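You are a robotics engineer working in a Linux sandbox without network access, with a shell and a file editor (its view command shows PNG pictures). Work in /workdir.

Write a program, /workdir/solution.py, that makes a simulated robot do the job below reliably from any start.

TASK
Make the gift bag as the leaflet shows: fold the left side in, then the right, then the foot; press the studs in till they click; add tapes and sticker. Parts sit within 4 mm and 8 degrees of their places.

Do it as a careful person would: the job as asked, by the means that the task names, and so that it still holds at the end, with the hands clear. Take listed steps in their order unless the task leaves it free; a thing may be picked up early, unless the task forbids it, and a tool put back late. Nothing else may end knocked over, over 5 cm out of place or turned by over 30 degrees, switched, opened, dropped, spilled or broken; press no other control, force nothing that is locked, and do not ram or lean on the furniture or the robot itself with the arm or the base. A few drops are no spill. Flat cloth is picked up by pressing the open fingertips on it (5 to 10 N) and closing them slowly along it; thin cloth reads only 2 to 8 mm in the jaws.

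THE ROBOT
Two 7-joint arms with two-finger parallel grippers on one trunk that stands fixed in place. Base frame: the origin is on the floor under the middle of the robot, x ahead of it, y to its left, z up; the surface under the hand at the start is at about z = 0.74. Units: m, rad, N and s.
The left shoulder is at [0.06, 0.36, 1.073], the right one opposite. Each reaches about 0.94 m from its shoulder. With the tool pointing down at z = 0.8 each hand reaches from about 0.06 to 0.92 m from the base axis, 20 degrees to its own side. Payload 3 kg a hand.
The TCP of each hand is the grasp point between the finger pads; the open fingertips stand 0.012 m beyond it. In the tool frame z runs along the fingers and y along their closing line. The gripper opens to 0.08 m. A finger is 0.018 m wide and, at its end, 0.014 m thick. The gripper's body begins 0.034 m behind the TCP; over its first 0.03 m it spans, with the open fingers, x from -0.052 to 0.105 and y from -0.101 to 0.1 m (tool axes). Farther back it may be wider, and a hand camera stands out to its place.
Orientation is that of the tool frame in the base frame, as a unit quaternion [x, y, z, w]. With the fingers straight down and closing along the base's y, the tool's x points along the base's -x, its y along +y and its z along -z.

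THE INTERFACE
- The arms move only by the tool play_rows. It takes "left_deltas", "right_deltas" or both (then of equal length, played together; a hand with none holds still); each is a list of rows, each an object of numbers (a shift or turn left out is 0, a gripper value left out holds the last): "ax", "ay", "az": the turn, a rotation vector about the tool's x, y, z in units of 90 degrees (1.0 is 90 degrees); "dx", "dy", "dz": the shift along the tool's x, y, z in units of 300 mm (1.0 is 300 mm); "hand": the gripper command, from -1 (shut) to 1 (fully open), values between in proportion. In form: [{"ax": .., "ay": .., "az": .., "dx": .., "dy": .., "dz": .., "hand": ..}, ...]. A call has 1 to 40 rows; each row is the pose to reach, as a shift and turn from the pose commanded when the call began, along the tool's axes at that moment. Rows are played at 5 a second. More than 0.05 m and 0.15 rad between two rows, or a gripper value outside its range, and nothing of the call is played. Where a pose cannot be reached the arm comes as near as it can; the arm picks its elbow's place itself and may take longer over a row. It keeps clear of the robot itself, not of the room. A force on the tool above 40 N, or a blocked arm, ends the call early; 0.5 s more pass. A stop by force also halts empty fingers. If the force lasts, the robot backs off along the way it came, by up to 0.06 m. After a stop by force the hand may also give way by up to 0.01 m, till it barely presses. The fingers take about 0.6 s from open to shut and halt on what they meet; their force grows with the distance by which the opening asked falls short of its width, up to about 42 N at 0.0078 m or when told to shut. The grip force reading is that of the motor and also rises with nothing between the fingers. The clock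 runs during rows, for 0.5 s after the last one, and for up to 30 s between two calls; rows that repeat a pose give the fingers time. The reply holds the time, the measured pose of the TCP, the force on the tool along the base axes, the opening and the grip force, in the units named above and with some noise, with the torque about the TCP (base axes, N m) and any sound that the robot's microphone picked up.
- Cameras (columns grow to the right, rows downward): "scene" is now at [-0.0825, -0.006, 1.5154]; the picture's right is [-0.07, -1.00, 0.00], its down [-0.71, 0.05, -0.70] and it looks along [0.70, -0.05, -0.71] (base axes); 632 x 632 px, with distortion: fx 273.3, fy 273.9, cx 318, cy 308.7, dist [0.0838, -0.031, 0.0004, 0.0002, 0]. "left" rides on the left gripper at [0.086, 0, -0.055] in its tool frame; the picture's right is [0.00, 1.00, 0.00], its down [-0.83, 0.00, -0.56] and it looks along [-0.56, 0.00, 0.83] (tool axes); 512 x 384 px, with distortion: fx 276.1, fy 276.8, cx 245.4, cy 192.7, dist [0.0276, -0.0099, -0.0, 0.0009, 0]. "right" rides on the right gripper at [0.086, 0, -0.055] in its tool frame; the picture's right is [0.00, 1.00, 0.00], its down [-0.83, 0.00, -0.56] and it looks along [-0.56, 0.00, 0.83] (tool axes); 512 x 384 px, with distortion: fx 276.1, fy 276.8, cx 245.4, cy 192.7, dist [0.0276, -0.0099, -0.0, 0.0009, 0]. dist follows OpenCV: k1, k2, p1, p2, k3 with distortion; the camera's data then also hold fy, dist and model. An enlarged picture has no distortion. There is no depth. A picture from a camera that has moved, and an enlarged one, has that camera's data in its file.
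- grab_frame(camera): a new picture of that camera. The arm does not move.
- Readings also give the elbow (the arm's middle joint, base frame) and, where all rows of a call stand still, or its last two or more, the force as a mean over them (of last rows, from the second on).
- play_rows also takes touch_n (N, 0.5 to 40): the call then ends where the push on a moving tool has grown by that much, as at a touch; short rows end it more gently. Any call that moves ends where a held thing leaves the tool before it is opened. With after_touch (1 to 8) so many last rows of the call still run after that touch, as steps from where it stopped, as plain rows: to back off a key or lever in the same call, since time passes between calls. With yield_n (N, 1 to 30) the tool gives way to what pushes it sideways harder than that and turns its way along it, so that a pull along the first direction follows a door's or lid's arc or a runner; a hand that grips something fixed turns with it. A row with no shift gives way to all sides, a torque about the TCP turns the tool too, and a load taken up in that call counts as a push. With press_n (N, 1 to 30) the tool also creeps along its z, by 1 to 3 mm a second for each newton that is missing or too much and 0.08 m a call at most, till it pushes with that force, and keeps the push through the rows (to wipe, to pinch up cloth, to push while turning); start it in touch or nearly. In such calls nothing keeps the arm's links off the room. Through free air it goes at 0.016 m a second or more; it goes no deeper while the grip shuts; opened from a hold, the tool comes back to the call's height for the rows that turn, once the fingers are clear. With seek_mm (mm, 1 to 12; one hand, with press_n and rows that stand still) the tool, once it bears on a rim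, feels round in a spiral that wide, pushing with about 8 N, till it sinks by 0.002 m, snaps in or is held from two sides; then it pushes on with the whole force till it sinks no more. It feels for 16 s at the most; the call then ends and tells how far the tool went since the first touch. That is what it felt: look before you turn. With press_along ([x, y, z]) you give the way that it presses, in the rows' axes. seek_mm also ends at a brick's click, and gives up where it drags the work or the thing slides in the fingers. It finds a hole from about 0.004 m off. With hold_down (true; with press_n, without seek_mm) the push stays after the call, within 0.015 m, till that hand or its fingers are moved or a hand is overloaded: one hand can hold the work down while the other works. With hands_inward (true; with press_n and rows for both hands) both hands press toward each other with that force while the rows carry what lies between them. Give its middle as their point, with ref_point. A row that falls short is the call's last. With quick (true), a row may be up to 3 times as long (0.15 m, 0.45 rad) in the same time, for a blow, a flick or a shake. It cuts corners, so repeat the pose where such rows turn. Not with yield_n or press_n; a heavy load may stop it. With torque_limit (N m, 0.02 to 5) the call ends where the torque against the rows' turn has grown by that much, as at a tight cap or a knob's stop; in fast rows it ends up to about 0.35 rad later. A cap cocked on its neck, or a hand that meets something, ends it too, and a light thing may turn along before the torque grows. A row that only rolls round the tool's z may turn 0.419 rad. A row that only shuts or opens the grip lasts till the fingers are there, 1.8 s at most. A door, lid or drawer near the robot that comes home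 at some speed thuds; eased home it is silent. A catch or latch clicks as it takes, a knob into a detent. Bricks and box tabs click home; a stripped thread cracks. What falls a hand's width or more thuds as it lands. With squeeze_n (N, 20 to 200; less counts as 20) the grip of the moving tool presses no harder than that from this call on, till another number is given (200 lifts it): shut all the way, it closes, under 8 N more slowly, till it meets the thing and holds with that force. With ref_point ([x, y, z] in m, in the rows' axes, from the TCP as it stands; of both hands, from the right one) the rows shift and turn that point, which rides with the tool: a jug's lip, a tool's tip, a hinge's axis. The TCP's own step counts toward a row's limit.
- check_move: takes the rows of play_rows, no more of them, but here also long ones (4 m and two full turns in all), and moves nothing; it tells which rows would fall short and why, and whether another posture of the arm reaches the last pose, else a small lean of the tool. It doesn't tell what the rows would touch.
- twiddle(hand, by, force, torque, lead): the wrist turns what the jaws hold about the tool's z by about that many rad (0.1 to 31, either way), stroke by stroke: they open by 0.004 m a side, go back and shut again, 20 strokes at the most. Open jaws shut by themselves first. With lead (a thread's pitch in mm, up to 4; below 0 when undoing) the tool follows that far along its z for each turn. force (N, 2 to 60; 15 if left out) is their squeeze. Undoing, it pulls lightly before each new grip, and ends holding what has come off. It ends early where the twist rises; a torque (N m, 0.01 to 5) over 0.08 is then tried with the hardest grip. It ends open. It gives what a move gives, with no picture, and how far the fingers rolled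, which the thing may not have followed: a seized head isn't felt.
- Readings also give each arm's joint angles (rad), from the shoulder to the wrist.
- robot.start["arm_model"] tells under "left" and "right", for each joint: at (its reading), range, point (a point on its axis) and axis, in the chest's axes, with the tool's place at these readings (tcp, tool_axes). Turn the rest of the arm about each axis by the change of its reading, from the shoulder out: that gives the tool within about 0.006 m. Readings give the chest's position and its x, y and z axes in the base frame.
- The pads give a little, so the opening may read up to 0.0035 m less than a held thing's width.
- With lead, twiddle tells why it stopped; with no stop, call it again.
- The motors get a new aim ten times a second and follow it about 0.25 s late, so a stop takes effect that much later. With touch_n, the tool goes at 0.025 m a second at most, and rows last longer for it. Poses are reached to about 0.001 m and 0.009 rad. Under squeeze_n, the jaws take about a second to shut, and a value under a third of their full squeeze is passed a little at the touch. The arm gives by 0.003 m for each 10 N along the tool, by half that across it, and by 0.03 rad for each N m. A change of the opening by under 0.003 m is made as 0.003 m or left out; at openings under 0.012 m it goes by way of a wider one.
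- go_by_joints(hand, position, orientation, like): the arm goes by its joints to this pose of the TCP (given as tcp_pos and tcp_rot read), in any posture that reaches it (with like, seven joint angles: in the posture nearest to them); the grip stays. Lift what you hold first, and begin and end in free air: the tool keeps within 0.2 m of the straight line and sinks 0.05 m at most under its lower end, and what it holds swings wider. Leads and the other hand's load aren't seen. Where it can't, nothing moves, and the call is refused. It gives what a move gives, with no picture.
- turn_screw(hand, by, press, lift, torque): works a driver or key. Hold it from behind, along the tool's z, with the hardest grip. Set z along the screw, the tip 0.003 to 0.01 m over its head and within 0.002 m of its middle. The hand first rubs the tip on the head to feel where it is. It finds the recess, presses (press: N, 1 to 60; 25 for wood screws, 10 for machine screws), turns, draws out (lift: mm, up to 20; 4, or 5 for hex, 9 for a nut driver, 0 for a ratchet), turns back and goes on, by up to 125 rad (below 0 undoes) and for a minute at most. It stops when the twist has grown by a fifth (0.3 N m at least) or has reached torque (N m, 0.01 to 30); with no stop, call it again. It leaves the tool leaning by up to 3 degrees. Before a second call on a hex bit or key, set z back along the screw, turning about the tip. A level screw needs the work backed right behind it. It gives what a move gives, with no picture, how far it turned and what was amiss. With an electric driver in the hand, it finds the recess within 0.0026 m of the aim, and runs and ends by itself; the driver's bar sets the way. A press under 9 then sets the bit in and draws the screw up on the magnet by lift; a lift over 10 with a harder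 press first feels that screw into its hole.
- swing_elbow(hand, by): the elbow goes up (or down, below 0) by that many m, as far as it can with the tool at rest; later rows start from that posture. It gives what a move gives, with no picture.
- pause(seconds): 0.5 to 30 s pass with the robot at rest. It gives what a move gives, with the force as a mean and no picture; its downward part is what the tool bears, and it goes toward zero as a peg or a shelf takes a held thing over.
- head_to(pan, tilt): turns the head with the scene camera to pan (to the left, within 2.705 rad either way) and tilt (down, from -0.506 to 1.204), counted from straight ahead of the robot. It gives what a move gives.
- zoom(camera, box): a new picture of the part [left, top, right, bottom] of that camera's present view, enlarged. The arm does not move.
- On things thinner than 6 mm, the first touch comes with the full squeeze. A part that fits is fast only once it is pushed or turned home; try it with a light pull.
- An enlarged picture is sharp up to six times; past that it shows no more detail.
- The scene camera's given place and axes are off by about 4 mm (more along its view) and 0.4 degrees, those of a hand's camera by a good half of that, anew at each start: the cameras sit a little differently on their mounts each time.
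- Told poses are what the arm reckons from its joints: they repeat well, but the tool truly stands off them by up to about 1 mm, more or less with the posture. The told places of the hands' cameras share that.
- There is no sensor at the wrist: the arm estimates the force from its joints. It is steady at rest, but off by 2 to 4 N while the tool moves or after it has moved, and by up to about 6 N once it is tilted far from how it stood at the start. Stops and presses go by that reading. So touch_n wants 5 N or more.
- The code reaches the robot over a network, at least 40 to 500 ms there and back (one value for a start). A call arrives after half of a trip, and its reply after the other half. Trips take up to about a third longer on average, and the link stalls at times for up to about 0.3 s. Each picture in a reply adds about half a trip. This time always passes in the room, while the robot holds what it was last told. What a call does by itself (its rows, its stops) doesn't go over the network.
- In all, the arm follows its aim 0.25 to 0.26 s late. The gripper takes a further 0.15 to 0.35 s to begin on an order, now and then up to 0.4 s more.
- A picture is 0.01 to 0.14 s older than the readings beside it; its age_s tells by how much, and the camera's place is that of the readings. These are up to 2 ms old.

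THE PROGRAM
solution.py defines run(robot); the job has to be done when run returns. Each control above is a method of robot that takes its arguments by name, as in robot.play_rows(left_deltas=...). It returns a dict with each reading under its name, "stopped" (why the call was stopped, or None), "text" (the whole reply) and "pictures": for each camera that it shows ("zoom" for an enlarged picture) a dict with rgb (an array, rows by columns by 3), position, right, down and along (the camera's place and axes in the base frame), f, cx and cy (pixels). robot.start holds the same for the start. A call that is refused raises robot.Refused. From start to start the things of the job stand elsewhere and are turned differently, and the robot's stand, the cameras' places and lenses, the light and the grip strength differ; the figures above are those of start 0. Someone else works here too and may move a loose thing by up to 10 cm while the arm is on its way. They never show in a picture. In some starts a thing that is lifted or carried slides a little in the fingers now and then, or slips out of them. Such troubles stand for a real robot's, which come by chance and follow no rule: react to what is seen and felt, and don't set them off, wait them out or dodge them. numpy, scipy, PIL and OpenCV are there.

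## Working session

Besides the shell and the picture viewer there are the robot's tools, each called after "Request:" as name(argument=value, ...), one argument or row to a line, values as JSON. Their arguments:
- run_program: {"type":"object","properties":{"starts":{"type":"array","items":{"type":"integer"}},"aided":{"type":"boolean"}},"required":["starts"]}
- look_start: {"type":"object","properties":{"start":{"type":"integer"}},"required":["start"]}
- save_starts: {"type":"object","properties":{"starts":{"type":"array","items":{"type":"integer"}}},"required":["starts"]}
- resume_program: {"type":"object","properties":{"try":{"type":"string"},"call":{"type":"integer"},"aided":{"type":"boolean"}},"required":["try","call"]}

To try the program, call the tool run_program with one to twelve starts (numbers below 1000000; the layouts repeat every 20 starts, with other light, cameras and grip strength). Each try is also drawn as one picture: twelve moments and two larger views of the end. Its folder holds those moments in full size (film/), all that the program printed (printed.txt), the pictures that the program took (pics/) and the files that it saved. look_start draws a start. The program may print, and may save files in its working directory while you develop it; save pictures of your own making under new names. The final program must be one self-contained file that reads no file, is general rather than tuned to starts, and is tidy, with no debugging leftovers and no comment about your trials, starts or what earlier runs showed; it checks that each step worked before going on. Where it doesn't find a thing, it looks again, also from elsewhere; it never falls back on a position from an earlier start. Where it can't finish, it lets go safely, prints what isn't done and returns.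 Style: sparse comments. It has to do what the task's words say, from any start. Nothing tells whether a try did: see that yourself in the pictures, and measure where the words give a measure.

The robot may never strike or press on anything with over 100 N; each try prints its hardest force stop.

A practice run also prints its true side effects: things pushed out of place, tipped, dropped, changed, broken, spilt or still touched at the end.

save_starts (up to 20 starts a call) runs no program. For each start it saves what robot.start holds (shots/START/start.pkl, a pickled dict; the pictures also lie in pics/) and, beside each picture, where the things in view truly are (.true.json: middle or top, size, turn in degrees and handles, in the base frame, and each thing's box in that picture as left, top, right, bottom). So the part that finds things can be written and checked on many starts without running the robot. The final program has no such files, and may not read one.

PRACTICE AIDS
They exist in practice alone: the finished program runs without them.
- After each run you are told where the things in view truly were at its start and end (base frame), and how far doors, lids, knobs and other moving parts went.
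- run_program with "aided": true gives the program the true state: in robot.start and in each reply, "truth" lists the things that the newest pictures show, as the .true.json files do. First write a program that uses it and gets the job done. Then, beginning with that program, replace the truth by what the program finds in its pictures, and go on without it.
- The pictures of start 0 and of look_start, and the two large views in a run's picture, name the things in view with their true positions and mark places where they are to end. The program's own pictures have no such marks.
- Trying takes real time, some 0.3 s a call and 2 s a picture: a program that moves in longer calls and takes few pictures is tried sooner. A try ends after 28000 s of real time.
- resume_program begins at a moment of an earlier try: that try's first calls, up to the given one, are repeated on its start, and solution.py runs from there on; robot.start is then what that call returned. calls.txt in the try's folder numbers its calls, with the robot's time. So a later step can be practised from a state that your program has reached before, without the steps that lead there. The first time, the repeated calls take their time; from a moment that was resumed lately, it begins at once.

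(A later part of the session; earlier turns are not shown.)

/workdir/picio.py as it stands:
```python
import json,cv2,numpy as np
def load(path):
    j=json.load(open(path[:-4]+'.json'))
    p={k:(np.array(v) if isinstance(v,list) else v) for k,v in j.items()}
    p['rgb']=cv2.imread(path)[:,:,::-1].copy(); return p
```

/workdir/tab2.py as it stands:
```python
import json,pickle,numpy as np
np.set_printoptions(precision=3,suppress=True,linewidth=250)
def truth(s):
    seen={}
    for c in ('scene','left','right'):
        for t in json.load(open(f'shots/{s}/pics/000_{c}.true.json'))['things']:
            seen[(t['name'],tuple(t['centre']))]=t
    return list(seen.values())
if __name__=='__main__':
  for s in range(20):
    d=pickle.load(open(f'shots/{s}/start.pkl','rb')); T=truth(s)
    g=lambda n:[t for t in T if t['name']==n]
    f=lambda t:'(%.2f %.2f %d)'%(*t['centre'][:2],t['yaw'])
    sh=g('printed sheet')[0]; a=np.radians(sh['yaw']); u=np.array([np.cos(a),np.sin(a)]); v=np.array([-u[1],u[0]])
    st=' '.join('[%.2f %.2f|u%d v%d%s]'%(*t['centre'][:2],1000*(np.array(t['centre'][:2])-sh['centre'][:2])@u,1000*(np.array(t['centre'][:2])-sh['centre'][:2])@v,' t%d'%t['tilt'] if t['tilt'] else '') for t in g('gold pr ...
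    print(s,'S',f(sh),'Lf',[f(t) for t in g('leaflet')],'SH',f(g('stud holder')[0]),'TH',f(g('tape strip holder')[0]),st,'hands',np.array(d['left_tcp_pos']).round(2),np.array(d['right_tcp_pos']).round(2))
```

```bash
cd /workdir; cat build.sh resume.py dev/hooks.py dev/stat.py lg.sh sm.sh ed.py py.sh; ls; nproc
```

```text
#!/bin/sh
# build.sh [extra dev files]: no argument = final program
cd /workdir; cat src/*.py "$@" > solution.py; python3 -c "import ast;ast.parse(open('solution.py').read())"; wc -l solution.py
# resume.py TRY 'step name' [extra files]: builds a dev solution that goes on from that step; prints the call to resume at
import sys,glob,os
d=glob.glob('/workdir/runs/%s*'%sys.argv[1])[0]
st=[s for s in map(eval,open(d+'/states.txt')) if sys.argv[2] in s['step']][0]
open('/tmp/res.py','w').write(open('/workdir/dev/pre.py').read()+'''
ST=%r
def restore(robot):
    j=BagMaker(fresh(robot)); A=np.array
    j.rig.mounts={k:A(v) for k,v in ST['mounts'].items()}; j.rig.tints={k:A(v) for k,v in ST['tints'].items()}; j.rig.gaze=ST['gaze']; j.rig.n=ST['call']+3
    j.sheet=Sheet(ST['sheet']); j.table=A(ST['table']); j.table_z=ST['table_z']; j.filled=ST['filled']; j.studs=[A(s) for s in ST['studs']]
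    j.fixtures={k:Box(Pose(a,b),A(c),A(d)) for k,(a,b,c,d) in ST['fixtures'].items()}; j.carrying={getattr(j,k):v for k,v in ST['carrying'].items()}
    for a,p in zip(j.rig.arms,ST['aims']): a.aim=Pose(*p)
    S=list(j.steps()); S=S[[s[0] for s in S].index(ST['step']):]; j.steps=lambda:S
    return j
def run(robot): print(restore(robot).make())
'''%st)
os.system('/workdir/build.sh dev/hooks.py /tmp/res.py '+' '.join(sys.argv[3:])); print(os.path.basename(d),st['call'])


# ---- dev hooks
np.set_printoptions(precision=1,suppress=True,linewidth=200)
import time as _time
LOG=open('log.txt','w')
def log(*a): print(*a,file=LOG,flush=True)
_call=Rig.call
def call(self,name,**k):
    r=_call(self,name,**k); self.n=getattr(self,'n',0)+1
    if name in('grab_frame','zoom') and 'truth' in r:
        self.truth=r['truth']
    if 'clock' in r: self.clock=r['clock']
    odd=[l for l in r['text'].splitlines() if l.startswith('heard') or 'short' in l or 'someone' in l.lower()]
    if odd or r.get('stopped'): log('   !',self.n,odd,r.get('stopped'))
    return r
Rig.call=call
def T(job,name): return [t for t in getattr(job.rig,'truth',[]) if t['name']==name]
def sheet_err(job):
    t=T(job,'printed sheet'); s=job.sheet
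    if not t or s is None: return ''
    an=[(T(job,'printed sheet %s flap'%n) or [{}])[0].get('now') for n in('left','right','foot')]
    return 'S(%.3f %.3f %.0f) err %s %.1f ang %s true %s'%(*s.centre[:2],deg(s.yaw),(s.centre-t[0]['centre']-Z*0.001)*1e3,deg(wrap(s.yaw-rad(t[0]['yaw']))),deg(s.angles).round(),[re.sub(r'[^0-9.]','',str(a))[:5] for a in an])
import re
def hook(cls,name,after=None,before=None):
    f=getattr(cls,name)
    def g(self,*a,**k):
        rig=getattr(self,'rig',self)
        if before: log('%4d %5.0f >%s'%(getattr(rig,'n',0),getattr(rig,'clock',0),name),before(self,*a))
        r=f(self,*a,**k)
        if after: log('%4d %5.0f  %s'%(rig.n,getattr(rig,'clock',0),name),after(self,r,*a))
        return r
    setattr(cls,name,g)
def stud_err(job,r,*a):
    t=T(job,'gold press stud'); o='at %s tilt %.0f az %.0f misfit %.2f %s'%(r.centre*1e3,deg(r.tilt),deg(azimuth(r.axis)),r.misfit,r.crisp)
    if t:
        t=min(t,key=lambda t:apart(np.array(t['centre']),r.centre)); o+=' err %s true tilt %s'%((r.centre-0.002*r.axis-t['centre'])*1e3,t['tilt'])
    return o+' others %s'%sorted({(int(round(deg(s.tilt),-1)),round(float(m),1)) for m,s in r.fits},key=lambda x:x[1])[:3]
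def lab_err(job,r,label):
    o='' if r is None else 'seen %s %.1f'%(job.sheet.local(r[0].at)[:2]*1e3,deg(r[2]))
    t=T(job,'printed sheet')
    if t:
        s=job.sheet.moved(np.array(t[0]['centre']),rad(t[0]['yaw']))
        o+=' true '+str([(s.local(np.array(q['centre']))*1e3,round(q['yaw']-t[0]['yaw'],1)) for q in T(job,'white tape strip')+T(job,'purple sticker') if apart(np.array(q['centre']),s.at(0,label[4]))<0.03])
    return o
hook(Workplace,'survey',lambda j,r:sheet_err(j)+' studs %s fix %d'%([(p[:2]*1e3).round().astype(int).tolist() for p in j.studs],len(j.fixtures)))
hook(Workplace,'calibrate',lambda j,r:sheet_err(j)+' mounts %s'%{k:(v*1e3).round(2).tolist() for k,v in j.rig.mounts.items()})
hook(Workplace,'refit',lambda j,r,*a:sheet_err(j))
hook(Workplace,'free_shift',lambda j,r,*a:'%s cost %.3f room %.3f'%(r[0]*1e3,r[1],r[2]))
hook(Workplace,'drag',before=lambda j,s:s*1e3)
hook(Arm,'press',lambda a,r,t,f:'%s want %.0f load %.1f depth %.1f sunk %.1f'%(a.side,f,a.load,(t.at-a.aim.at)[2]*1e3,(t.at-a.pose.at)[2]*1e3))
hook(Folder,'fold',before=lambda j,f:f)
hook(Tidier,'examine',stud_err)
hook(Tidier,'grasp_plan',lambda j,r,s:'yaw %.0f pitch %.0f room %.3f'%(deg(j.left.yaw(r[0])),deg(np.arcsin(r[0].axes[2,0])),r[1]))
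hook(Tidier,'pick',lambda j,r,s:'w %.4f'%j.left.width)
hook(Tidier,'set_aside',lambda j,r:'%s pitch %.0f'%(r*1e3,deg(np.arcsin(j.left.aim.axes[2,0]))))
hook(StudSetter,'push_home',lambda j,r,t:r)
hook(BagMaker,'peel',lambda j,r,l:'w %.4f'%j.right.width)
hook(BagMaker,'label_error',lab_err)
def dump(j,n):
    if j.sheet is not None:
        L=lambda a:np.asarray(a).tolist()
        st=dict(step=n,call=j.rig.n,mounts={k:L(v) for k,v in j.rig.mounts.items()},tints={k:L(v) for k,v in j.rig.tints.items()},sheet=L(j.sheet.state),table=L(j.table),table_z=float(j.table_z),
            filled=j.filled,studs=[L(s) for s in j.studs],fixtures={k:(L(b.pose.at),L(b.pose.axes),L(b.low),L(b.high)) for k,b in j.fixtures.items()},carrying={a.side:l for a,l in j.carrying.items() if isinstance(l,tuple)},gaze=j.rig.gaze,aims=[(L(a.aim.at),L(a.aim.axes)) for a in j.rig.arms])
        print(repr(st),file=open('states.txt','a'))
    return n
hook(BagMaker,'attempt',before=lambda j,n,*a:dump(j,n))
hook(BagMaker,'recover',before=lambda j:'')
hook(BagMaker,'landing_miss',lambda j,r,l,s:'%d %s %s'%(s,j.sheet.local(j.sheet.centre+r)[:2]*1e3,one(j,l,'') if 'one' in globals() else ''))
def lab_true(job,label,tag):
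    job.rig.picture('right'); t=T(job,'printed sheet')
    if t:
        s=job.sheet.moved(np.array(t[0]['centre']),rad(t[0]['yaw']))
        log('      ',tag,'bag',job.sheet.local(s.centre)*1e3,[(s.local(np.array(q['centre']))*1e3-(0,label[4]*1e3,0),q.get('tilt')) for q in T(job,'white tape strip')+T(job,'purple sticker') if apart(np.array(q['centre']),s.at(0,label[4]))<0.03])
_mv0=Arm.move
def mv0(self,*a,**k):
    if isinstance(k.get('width'),np.ndarray): lab_true(JOB[0],JOB[1],'pressed')
    if k.get('step')==0.004 and len(a)==1 and self.side=='right' and abs((a[0].at-self.aim.at)[2]-0.05)<1e-6:
        lab_true(JOB[0],JOB[1],'open %.1fN'%self.load)
    return _mv0(self,*a,**k)
Arm.move=mv0
JOB=[0,0]
def setjob(j,l): JOB[:]=j,l; return ''
hook(BagMaker,'lay',before=setjob)
def allt(j,tag):
    j.rig.picture('right'); t=T(j,'printed sheet')[0]
    s=j.sheet.moved(np.array(t['centre']),rad(t['yaw']))
    log(tag,t['centre'],t['yaw'],sorted([((s.local(np.array(q['centre']))*1e3).round(0).tolist(),q['yaw']-t['yaw'],q['tilt']) for q in T(j,'white tape strip')+T(j,'purple sticker') if apart(np.array(q['centre']),s.centre)<0.12],key=lambda x:x[0][1]))
def look(j,tag):
    j.refit(list(j.looks(j.right,j.sheet.at(0,0),0.26,[0.0]))); allt(j,tag)
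def one(j,label,tag):
    j.rig.picture('right'); t=T(j,'printed sheet')
    if not t: return log('  ',tag,'no sheet')
    t=t[0]; s=j.sheet.moved(np.array(t['centre']),rad(t['yaw']))
    q=min(T(j,'white tape strip')+T(j,'purple sticker'),key=lambda q:apart(np.array(q['centre']),s.at(0,label[4])))
    return '%s bag%s %s %d/%d | '%(tag,j.sheet.local(s.centre)*1e3//1,(s.local(np.array(q['centre']))*1e3-(0,label[4]*1e3,0)).round(),q['yaw']-t['yaw'],q['tilt'])
OUT=[]
def lab_true(j,l,tag): OUT.append(one(j,l,tag[:4]))
_g=Arm.grip
def g(a,w):
    if a.side=='right': OUT.append(one(JOB[0],JOB[1],'p5'))
    _g(a,w)
    if a.side=='right': OUT.append(one(JOB[0],JOB[1],'gap'))
Arm.grip=g
_lg=BagMaker.let_go
def lg(s,l):
    _lg(s,l); OUT.append(one(s,l,'up')); log('ST',*OUT); OUT.clear()
BagMaker.let_go=lg
#!/bin/sh
# lg.sh TRY [pattern to drop]: compact log
grep -v -E "${2:-press |refit}" /workdir/runs/$1*/log.txt | sed -E "s/ true \['', '', ''\]//; s/ +/ /g; s/ fix 3//" | cut -c1-${3:-190}
#!/bin/sh
# sm.sh TRY: short summary of each start of a try
for d in /workdir/runs/$1*; do echo "== $(basename $d)"; cat $d/printed.txt | tail -${2:-8}; grep -E "!.*(force|short|block|left|thud)|label_err|recover" $d/log.txt | sed -E 's/array//g; s/ +/ /g' | cut -c1-150; done
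def sub(f,a,b,n=1):
    f='/workdir/src/'+f if '/' not in f else f
    s=open(f).read(); assert a in s,(f,a); assert n==0 or s.count(a)==1,('many',a); open(f,'w').write(s.replace(a,b))
def cut(f,a,b,new):
    f='/workdir/src/'+f if '/' not in f else f
    s=open(f).read(); i=s.index(a); j=len(s) if b is None else s.index(b,i); open(f,'w').write(s[:i]+new+s[j:])
#!/bin/bash
cd /workdir; PYTHONPATH=$PYTHONPATH:/workdir python3 "$@"
build.sh
dev
devlib.py
ed.py
fx.py
lab.py
last.sh
lg.sh
mont.py
picio.py
pics
py.sh
resume.py
runs
shots
sm.sh
solution.py
src
start0
t
tab.py
tab2.py
2
```

View /workdir/start0/pics/000_scene.png

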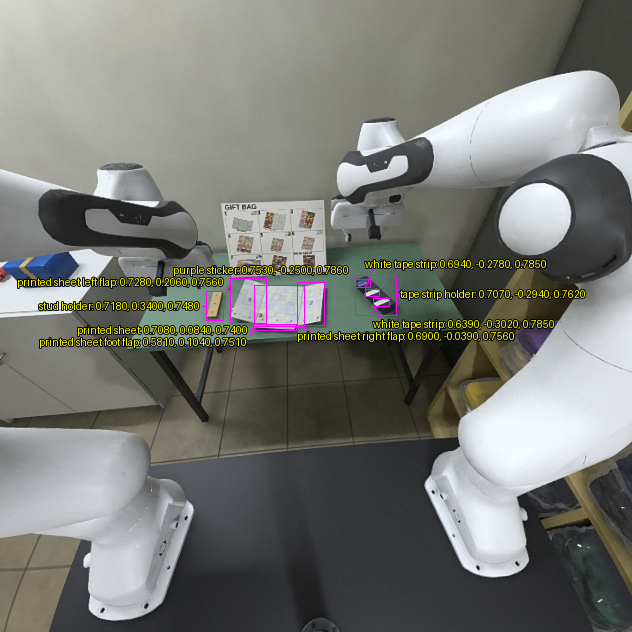

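```bash
cd /workdir && cp -r src /tmp/src_ctx7 && cat lab.py | head -40; python3 tab2.py 2>/dev/null | head -24; grep -n -B3 -A8 "examine" runs/075_start54/log.txt | cut -c1-220 | head -30; cat dev/pre.py
```

```text
import sys,glob; exec(''.join(open(f).read() for f in sorted(glob.glob('/workdir/src/*.py'))))
from picio import load
np.set_printoptions(precision=1,suppress=True)
def state(d,step): return [s for s in map(eval,open(glob.glob('/workdir/runs/%s*'%d)[0]+'/states.txt')) if step in s['step']][0]
def view(path,st,cam): return View(load(path),cam,np.array(st['mounts'][cam]),np.array(st['tints'][cam]))
0 S (0.71 0.08 -99) Lf [] SH (0.72 0.34 -90) TH (0.71 -0.29 -66) [0.69 0.27|u-176 v-47] [0.81 0.30|u-233 v71] [0.65 0.16|u-65 v-74] hands [0.49 0.31 1.05] [ 0.63 -0.2   1.08]
1 S (0.48 -0.09 -92) Lf ['(0.72 -0.07 -90)'] SH (0.47 0.19 -90) TH (0.52 -0.38 -90) [0.47 -0.03|u-59 v-15] hands [0.64 0.19 0.98] [ 0.5  -0.32  1.04]
2 S (0.43 -0.11 -109) Lf ['(0.69 -0.10 -92)'] SH (0.42 0.19 -90) TH (0.41 -0.45 -74) [0.49 0.14|u-258 v-22] [0.44 -0.09|u-19 v5] [0.52 -0.06|u-75 v73] hands [0.48 0.07 1.02] [ 0.51 -0.42  1.08]
3 S (0.49 0.01 -109) Lf ['(0.74 0.01 -90)'] SH (0.47 0.29 -90) TH (0.43 -0.20 -102) [0.32 0.26|u-176 v-245] [0.36 0.36|u-281 v-234] [0.33 0.17|u-88 v-202] hands [0.61 0.31 1.  ] [ 0.54 -0.19  1.03]
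4 S (0.56 0.04 -88) Lf ['(0.83 -0.00 -90)'] SH (0.57 0.29 -90) TH (0.51 -0.35 -120) [0.48 0.32|u-274 v-68] [0.64 0.35|u-305 v91] [0.66 0.23|u-187 v105] hands [0.47 0.23 1.06] [ 0.61 -0.13  1.03]
5 S (0.41 0.03 -110) Lf ['(0.68 0.12 -92)'] SH (0.42 0.29 -90) TH (0.41 -0.34 -121)  hands [0.6  0.26 0.98] [ 0.65 -0.18  1.03]
6 S (0.46 -0.04 -64) Lf ['(0.73 -0.04 -89)'] SH (0.47 0.24 -90) TH (0.53 -0.39 -124) [0.59 0.28|u-227 v262] [0.42 -0.04|u-7 v-31] hands [0.63 0.24 1.05] [ 0.52 -0.27  1.02]
7 S (0.40 0.01 -73) Lf ['(0.68 0.01 -90)'] SH (0.42 0.29 -90) TH (0.47 -0.26 -95)  hands [0.6  0.34 1.03] [ 0.68 -0.15  1.04]
8 S (0.71 0.03 85) Lf [] SH (0.72 0.24 -90) TH (0.67 -0.38 -129) [0.77 0.33|u304 v-25] [0.83 0.28|u266 v-93] [0.84 0.24|u226 v-102] hands [0.54 0.23 1.07] [ 0.63 -0.19  0.99]
9 S (0.41 -0.03 -89) Lf ['(0.68 0.04 -86)'] SH (0.42 0.29 -90) TH (0.50 -0.35 -104) [0.46 -0.02|u-7 v44] [0.46 0.03|u-55 v45] [0.33 0.32|u-347 v-77] hands [0.55 0.18 1.  ] [ 0.6  -0.26  0.97]
10 S (0.39 0.00 -97) Lf ['(0.68 0.04 -91)'] SH (0.42 0.29 -90) TH (0.43 -0.33 -98) [0.48 0.33|u-339 v48] hands [0.51 0.29 0.99] [ 0.57 -0.24  1.01]
11 S (0.47 -0.10 -102) Lf ['(0.72 0.02 -90)'] SH (0.47 0.24 -90) TH (0.41 -0.40 -84) [0.59 0.29|u-407 v44] [0.58 0.21|u-325 v50] [0.34 0.10|u-168 v-159] hands [0.59 0.26 1.01] [ 0.54 -0.35  1.07]
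12 S (0.52 -0.02 -78) Lf ['(0.78 0.00 -89)'] SH (0.52 0.24 -90) TH (0.46 -0.39 -58) [0.42 0.16|u-190 v-55] [0.58 -0.01|u3 v67] [0.47 0.28|u-303 v17] hands [0.59 0.27 1.03] [ 0.54 -0.2   1.08]
13 S (0.43 -0.10 -98) Lf ['(0.73 -0.13 -91)'] SH (0.45 0.20 -126) TH (0.47 -0.44 -126) [0.59 -0.09|u-30 v162] [0.59 -0.13|u11 v162] hands [0.58 0.13 1.02] [ 0.46 -0.3   1.  ]
14 S (0.64 0.01 -91) Lf ['(0.93 -0.01 -92)'] SH (0.67 0.29 -90) TH (0.62 -0.33 -95) [0.73 0.14|u-131 v97 t19] [0.53 0.27|u-260 v-111] [0.58 0.28|u-265 v-58] hands [0.55 0.33 0.99] [ 0.54 -0.16  1.01]
15 S (0.39 0.08 -95) Lf ['(0.65 0.04 -86)'] SH (0.42 0.29 -90) TH (0.39 -0.28 -56) [0.39 0.35|u-273 v-25] [0.44 0.12|u-49 v46] [0.53 0.31|u-241 v111] hands [0.45 0.39 1.04] [ 0.54 -0.11  0.99]
16 S (0.39 -0.03 -93) Lf ['(0.68 -0.01 -91)'] SH (0.42 0.24 -90) TH (0.40 -0.27 -89) [0.52 0.24|u-267 v116] [0.56 -0.03|u-4 v160] hands [0.49 0.19 1.05] [ 0.51 -0.21  1.07]
17 S (0.40 -0.14 76) Lf ['(0.67 -0.03 -88)'] SH (0.42 0.19 -90) TH (0.53 -0.44 -104) [0.51 0.17|u332 v-33] [0.43 0.23|u372 v65] [0.36 0.27|u390 v134] hands [0.54 0.1  0.98] [ 0.45 -0.31  0.99]
18 S (0.51 0.01 -90) Lf ['(0.74 -0.03 -88)'] SH (0.47 0.24 -90) TH (0.53 -0.32 -93) [0.32 0.22|u-218 v-189] [0.53 0.30|u-297 v20] [0.55 0.07|u-64 v39] hands [0.56 0.21 1.01] [ 0.57 -0.19  1.05]
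19 S (0.52 -0.19 -81) Lf ['(0.78 -0.13 -91)'] SH (0.52 0.19 -90) TH (0.60 -0.44 -66) [0.52 -0.11|u-71 v10 t180] [0.58 0.01|u-181 v86] hands [0.6  0.04 0.99] [ 0.46 -0.45  0.98]
4-  19    29 >attempt folding the left side
5-  22    33  survey S(0.634 0.012 -91) err [-0.8  0.1  0.3] 0.0 ang [20. 20. 32.] true ['', '', ''] studs [[583, 278], [528, 273], [751, 144]] fix 3
6-  22    33 >fold 0
7:  26    42  examine at [735.  141.6 764.6] tilt 17 az -91 misfit 0.43 [5, 21] err [-0.   0.1 -0.3] true tilt 19 others [(160, 0.4), (20, 0.4), (70, 0.5)]
8-  26    42  grasp_plan yaw 89 pitch 12 room 0.003
9-  32    53  pick w 0.0119
10-  37    62  set_aside [740.  360.  749.7] pitch 29
11-  40    65  survey S(0.651 0.231 -96) err [  9.7   5.2 -10.7] -6.1 ang [17. 17. 31.] true ['15.9', '', '32.0'] studs [[784, 373]] fix 3
12-  48    85 >recover 
13-  51    90  survey S(0.651 0.232 -96) err [  9.9   5.6 -10.7] -6.1 ang [17. 17. 31.] true ['15.9', '', '32.0'] studs [[784, 373]] fix 3
14-  53    90  survey S(0.651 0.232 -96) err [  9.8   5.5 -10.7] -6.1 ang [17. 17. 31.] true ['15.9', '', '32.0'] studs [[784, 373]] fix 3
15-  53    90 >fold 0

# ---- dev: make a resumed start look like a fresh one
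def fresh(robot):
    if len(robot.start.get('pictures',{}))<3:
        s=dict(robot.start)
        if 'left_tcp_pos' not in s: s=dict(robot.pause(seconds=0.5))
        s['pictures']={c:robot.grab_frame(camera=c)['pictures'][c] for c in('left','right','scene')}
        robot.start=s
    return robot
```

```bash
cd /workdir && grep -v -E "press |refit" runs/075_start53/log.txt | cut -c1-200 | head -60; cat fx.py
```

```text
   0     0 >attempt finding the sheet
   5     5  survey S(0.430 -0.099 -98) err [ 1.2 -1.9  0. ] 0.2 ang [18. 20. 31.] true ['', '19.5', ''] studs [[452, 176], [589, -133], [595, -91]] fix 3
  19    31  calibrate S(0.430 -0.096 -98) err [0.6 0.5 0.2] 0.2 ang [20. 19. 32.] true ['19.5', '19.5', '32.0'] mounts {'left': [1.04, -0.25, -2.41, -6.15, -0.2, -3.69], 'right': [-1.85, 0.41, -2.61, 
  19    31 >attempt folding the left side
  22    35  survey S(0.429 -0.097 -98) err [0.1 0.4 0.1] 0.2 ang [20. 20. 33.] true ['', '19.5', ''] studs [[452, 177], [587, -131], [594, -90]] fix 3
  22    35 >fold 0
  22    35  free_shift [ 10. -20.   0.] cost 0.022 room 0.015
  46    71  survey S(0.430 -0.097 -98) err [0.  0.9 0.1] 0.1 ang [174.  19.  32.] true ['', '19.5', ''] studs [[453, 178], [587, -131], [594, -90]] fix 3
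  46    71 >attempt folding the right side
  48    71  survey S(0.430 -0.097 -98) err [0.1 0.9 0.1] 0.1 ang [174.  19.  32.] true ['', '19.5', ''] studs [[452, 178], [588, -131], [594, -89]] fix 3
  48    71 >fold 1
  48    71  free_shift [20. 30.  0.] cost 0.036 room -0.004
  48    71  free_shift [20. 30.  0.] cost 0.036 room -0.004
  48    71 >drag [20. 30.  0.]
  60    94  survey S(0.452 -0.064 -98) err [-0.2  0.6  0.1] 0.3 ang [173.  19.  32.] true ['', '', ''] studs [[453, 176], [587, -131], [593, -89]] fix 3
  60    94  free_shift [0. 0. 0.] cost 0.000 room 0.027
  83   129  survey S(0.452 -0.064 -98) err [ 0.  -0.2  0.2] 0.3 ang [175. 174.  32.] true ['', '', ''] studs [[452, 178], [587, -131], [594, -89]] fix 3
  83   129 >attempt folding the foot
  85   129  survey S(0.452 -0.064 -98) err [ 0.  -0.2  0.2] 0.3 ang [175. 174.  31.] true ['', '', ''] studs [[453, 177], [588, -131], [594, -89]] fix 3
  85   129 >fold 2
  85   129  free_shift [-10.   0.   0.] cost 0.010 room 0.021
 108   170  survey S(0.454 -0.065 -98) err [ 3.1 -0.4  0.2] 0.4 ang [179. 180.  71.] true ['', '', ''] studs [[453, 177], [587, -131], [594, -89]] fix 3
 112   181 >attempt setting stud 1
 112   181  free_shift [0. 0. 0.] cost 0.000 room 0.026
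 116   188  examine at [594.4 -87.7 750.2] tilt 0 az 0 misfit 0.49 [3, 9] err [0.4 1.3 1.2] true tilt 0 others [(180, 0.4), (0, 0.5), (180, 0.5)]
 116   188  grasp_plan yaw 0 pitch 0 room 0.011
 122   197  pick w 0.0126
   ! 128 ['heard: snap'] None
 129   206  push_home True
 131   208 >attempt setting stud 2
 131   208  free_shift [0. 0. 0.] cost 0.000 room 0.024
 135   214  examine at [ 588.3 -130.1  749.9] tilt 0 az 0 misfit 0.49 [8, 9] err [0.3 0.9 0.9] true tilt 0 others [(180, 0.4), (0, 0.5), (10, 0.5)]
 135   214  grasp_plan yaw 0 pitch 0 room 0.036
 141   223  pick w 0.0126
   ! 147 ['heard: snap'] None
 148   232  push_home True
 150   235 >attempt setting stud 3
 150   235  free_shift [0. 0. 0.] cost 0.000 room 0.042
 154   240  examine at [444.4 171.4 750.9] tilt 0 az 0 misfit 0.56 [18, 7] err [-0.6  1.4  1.9] true tilt 0 others [(180, 0.5), (0, 0.6), (170, 0.6)]
 154   240  grasp_plan yaw 45 pitch 0 room -0.001
 154   240  free_shift [0. 0. 0.] cost 0.000 room 0.065
   ! 159 [] stopped in row 1 (left hand): the force on the tool passed its limit at 54 N (the readings are from after the stop); the commanded pose is now the measured one
 159   249 >recover 
 164   256  survey S(0.456 -0.066 -97) err [2.2 0.3 0.3] -0.3 ang [180. 180. 164.] true ['', '', ''] studs [[453, 177]] fix 3
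 164   256  free_shift [0. 0. 0.] cost 0.000 room 0.048
 169   265  examine at [444.6 171.2 750.6] tilt 0 az 0 misfit 0.55 [12, 11] err [-0.4  1.2  1.6] true tilt 0 others [(180, 0.5), (0, 0.6), (170, 0.6)]
 169   265  grasp_plan yaw 60 pitch 0 room 0.000
 169   265  free_shift [0. 0. 0.] cost 0.000 room 0.064
 175   275  pick w 0.0125
   ! 182 ['heard: snap'] None
 183   286  push_home True
 185   289 >attempt taking the first tape
 187   293  survey S(0.456 -0.067 -97) err [1.8 0.2 0.3] -0.2 ang [180. 180. 165.] true ['', '', ''] studs [] fix 3
 187   293  free_shift [0. 0. 0.] cost 0.000 room 0.065
 198   312  peel w 0.0191
 198   312 >attempt laying the first tape
 198   312 >lay 
 198   312  free_shift [0. 0. 0.] cost 0.000 room 0.065
 204   320  landing_miss 2 [0. 0.]  bag[ 0. -1. -2.] [-2.  1. 31.] 180/110 | 
 207   322  landing_miss 3 [0. 0.]  bag[ 0. -1. -2.] [-6.  0. 23.] 180/117 | 
import sys,glob,numpy as np
for d in sorted(glob.glob('runs/%s*'%sys.argv[1])):
    try: S=[eval(l) for l in open(d+'/states.txt')]
    except Exception: continue
    for s in S[:1]+S[3:4]:
        print(d[5:],{k[:4]:(np.round(v[0][:2],3).tolist(),round(float(np.degrees(np.arctan2(v[1][1][0],v[1][0][0]))))) for k,v in s['fixtures'].items()})
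```

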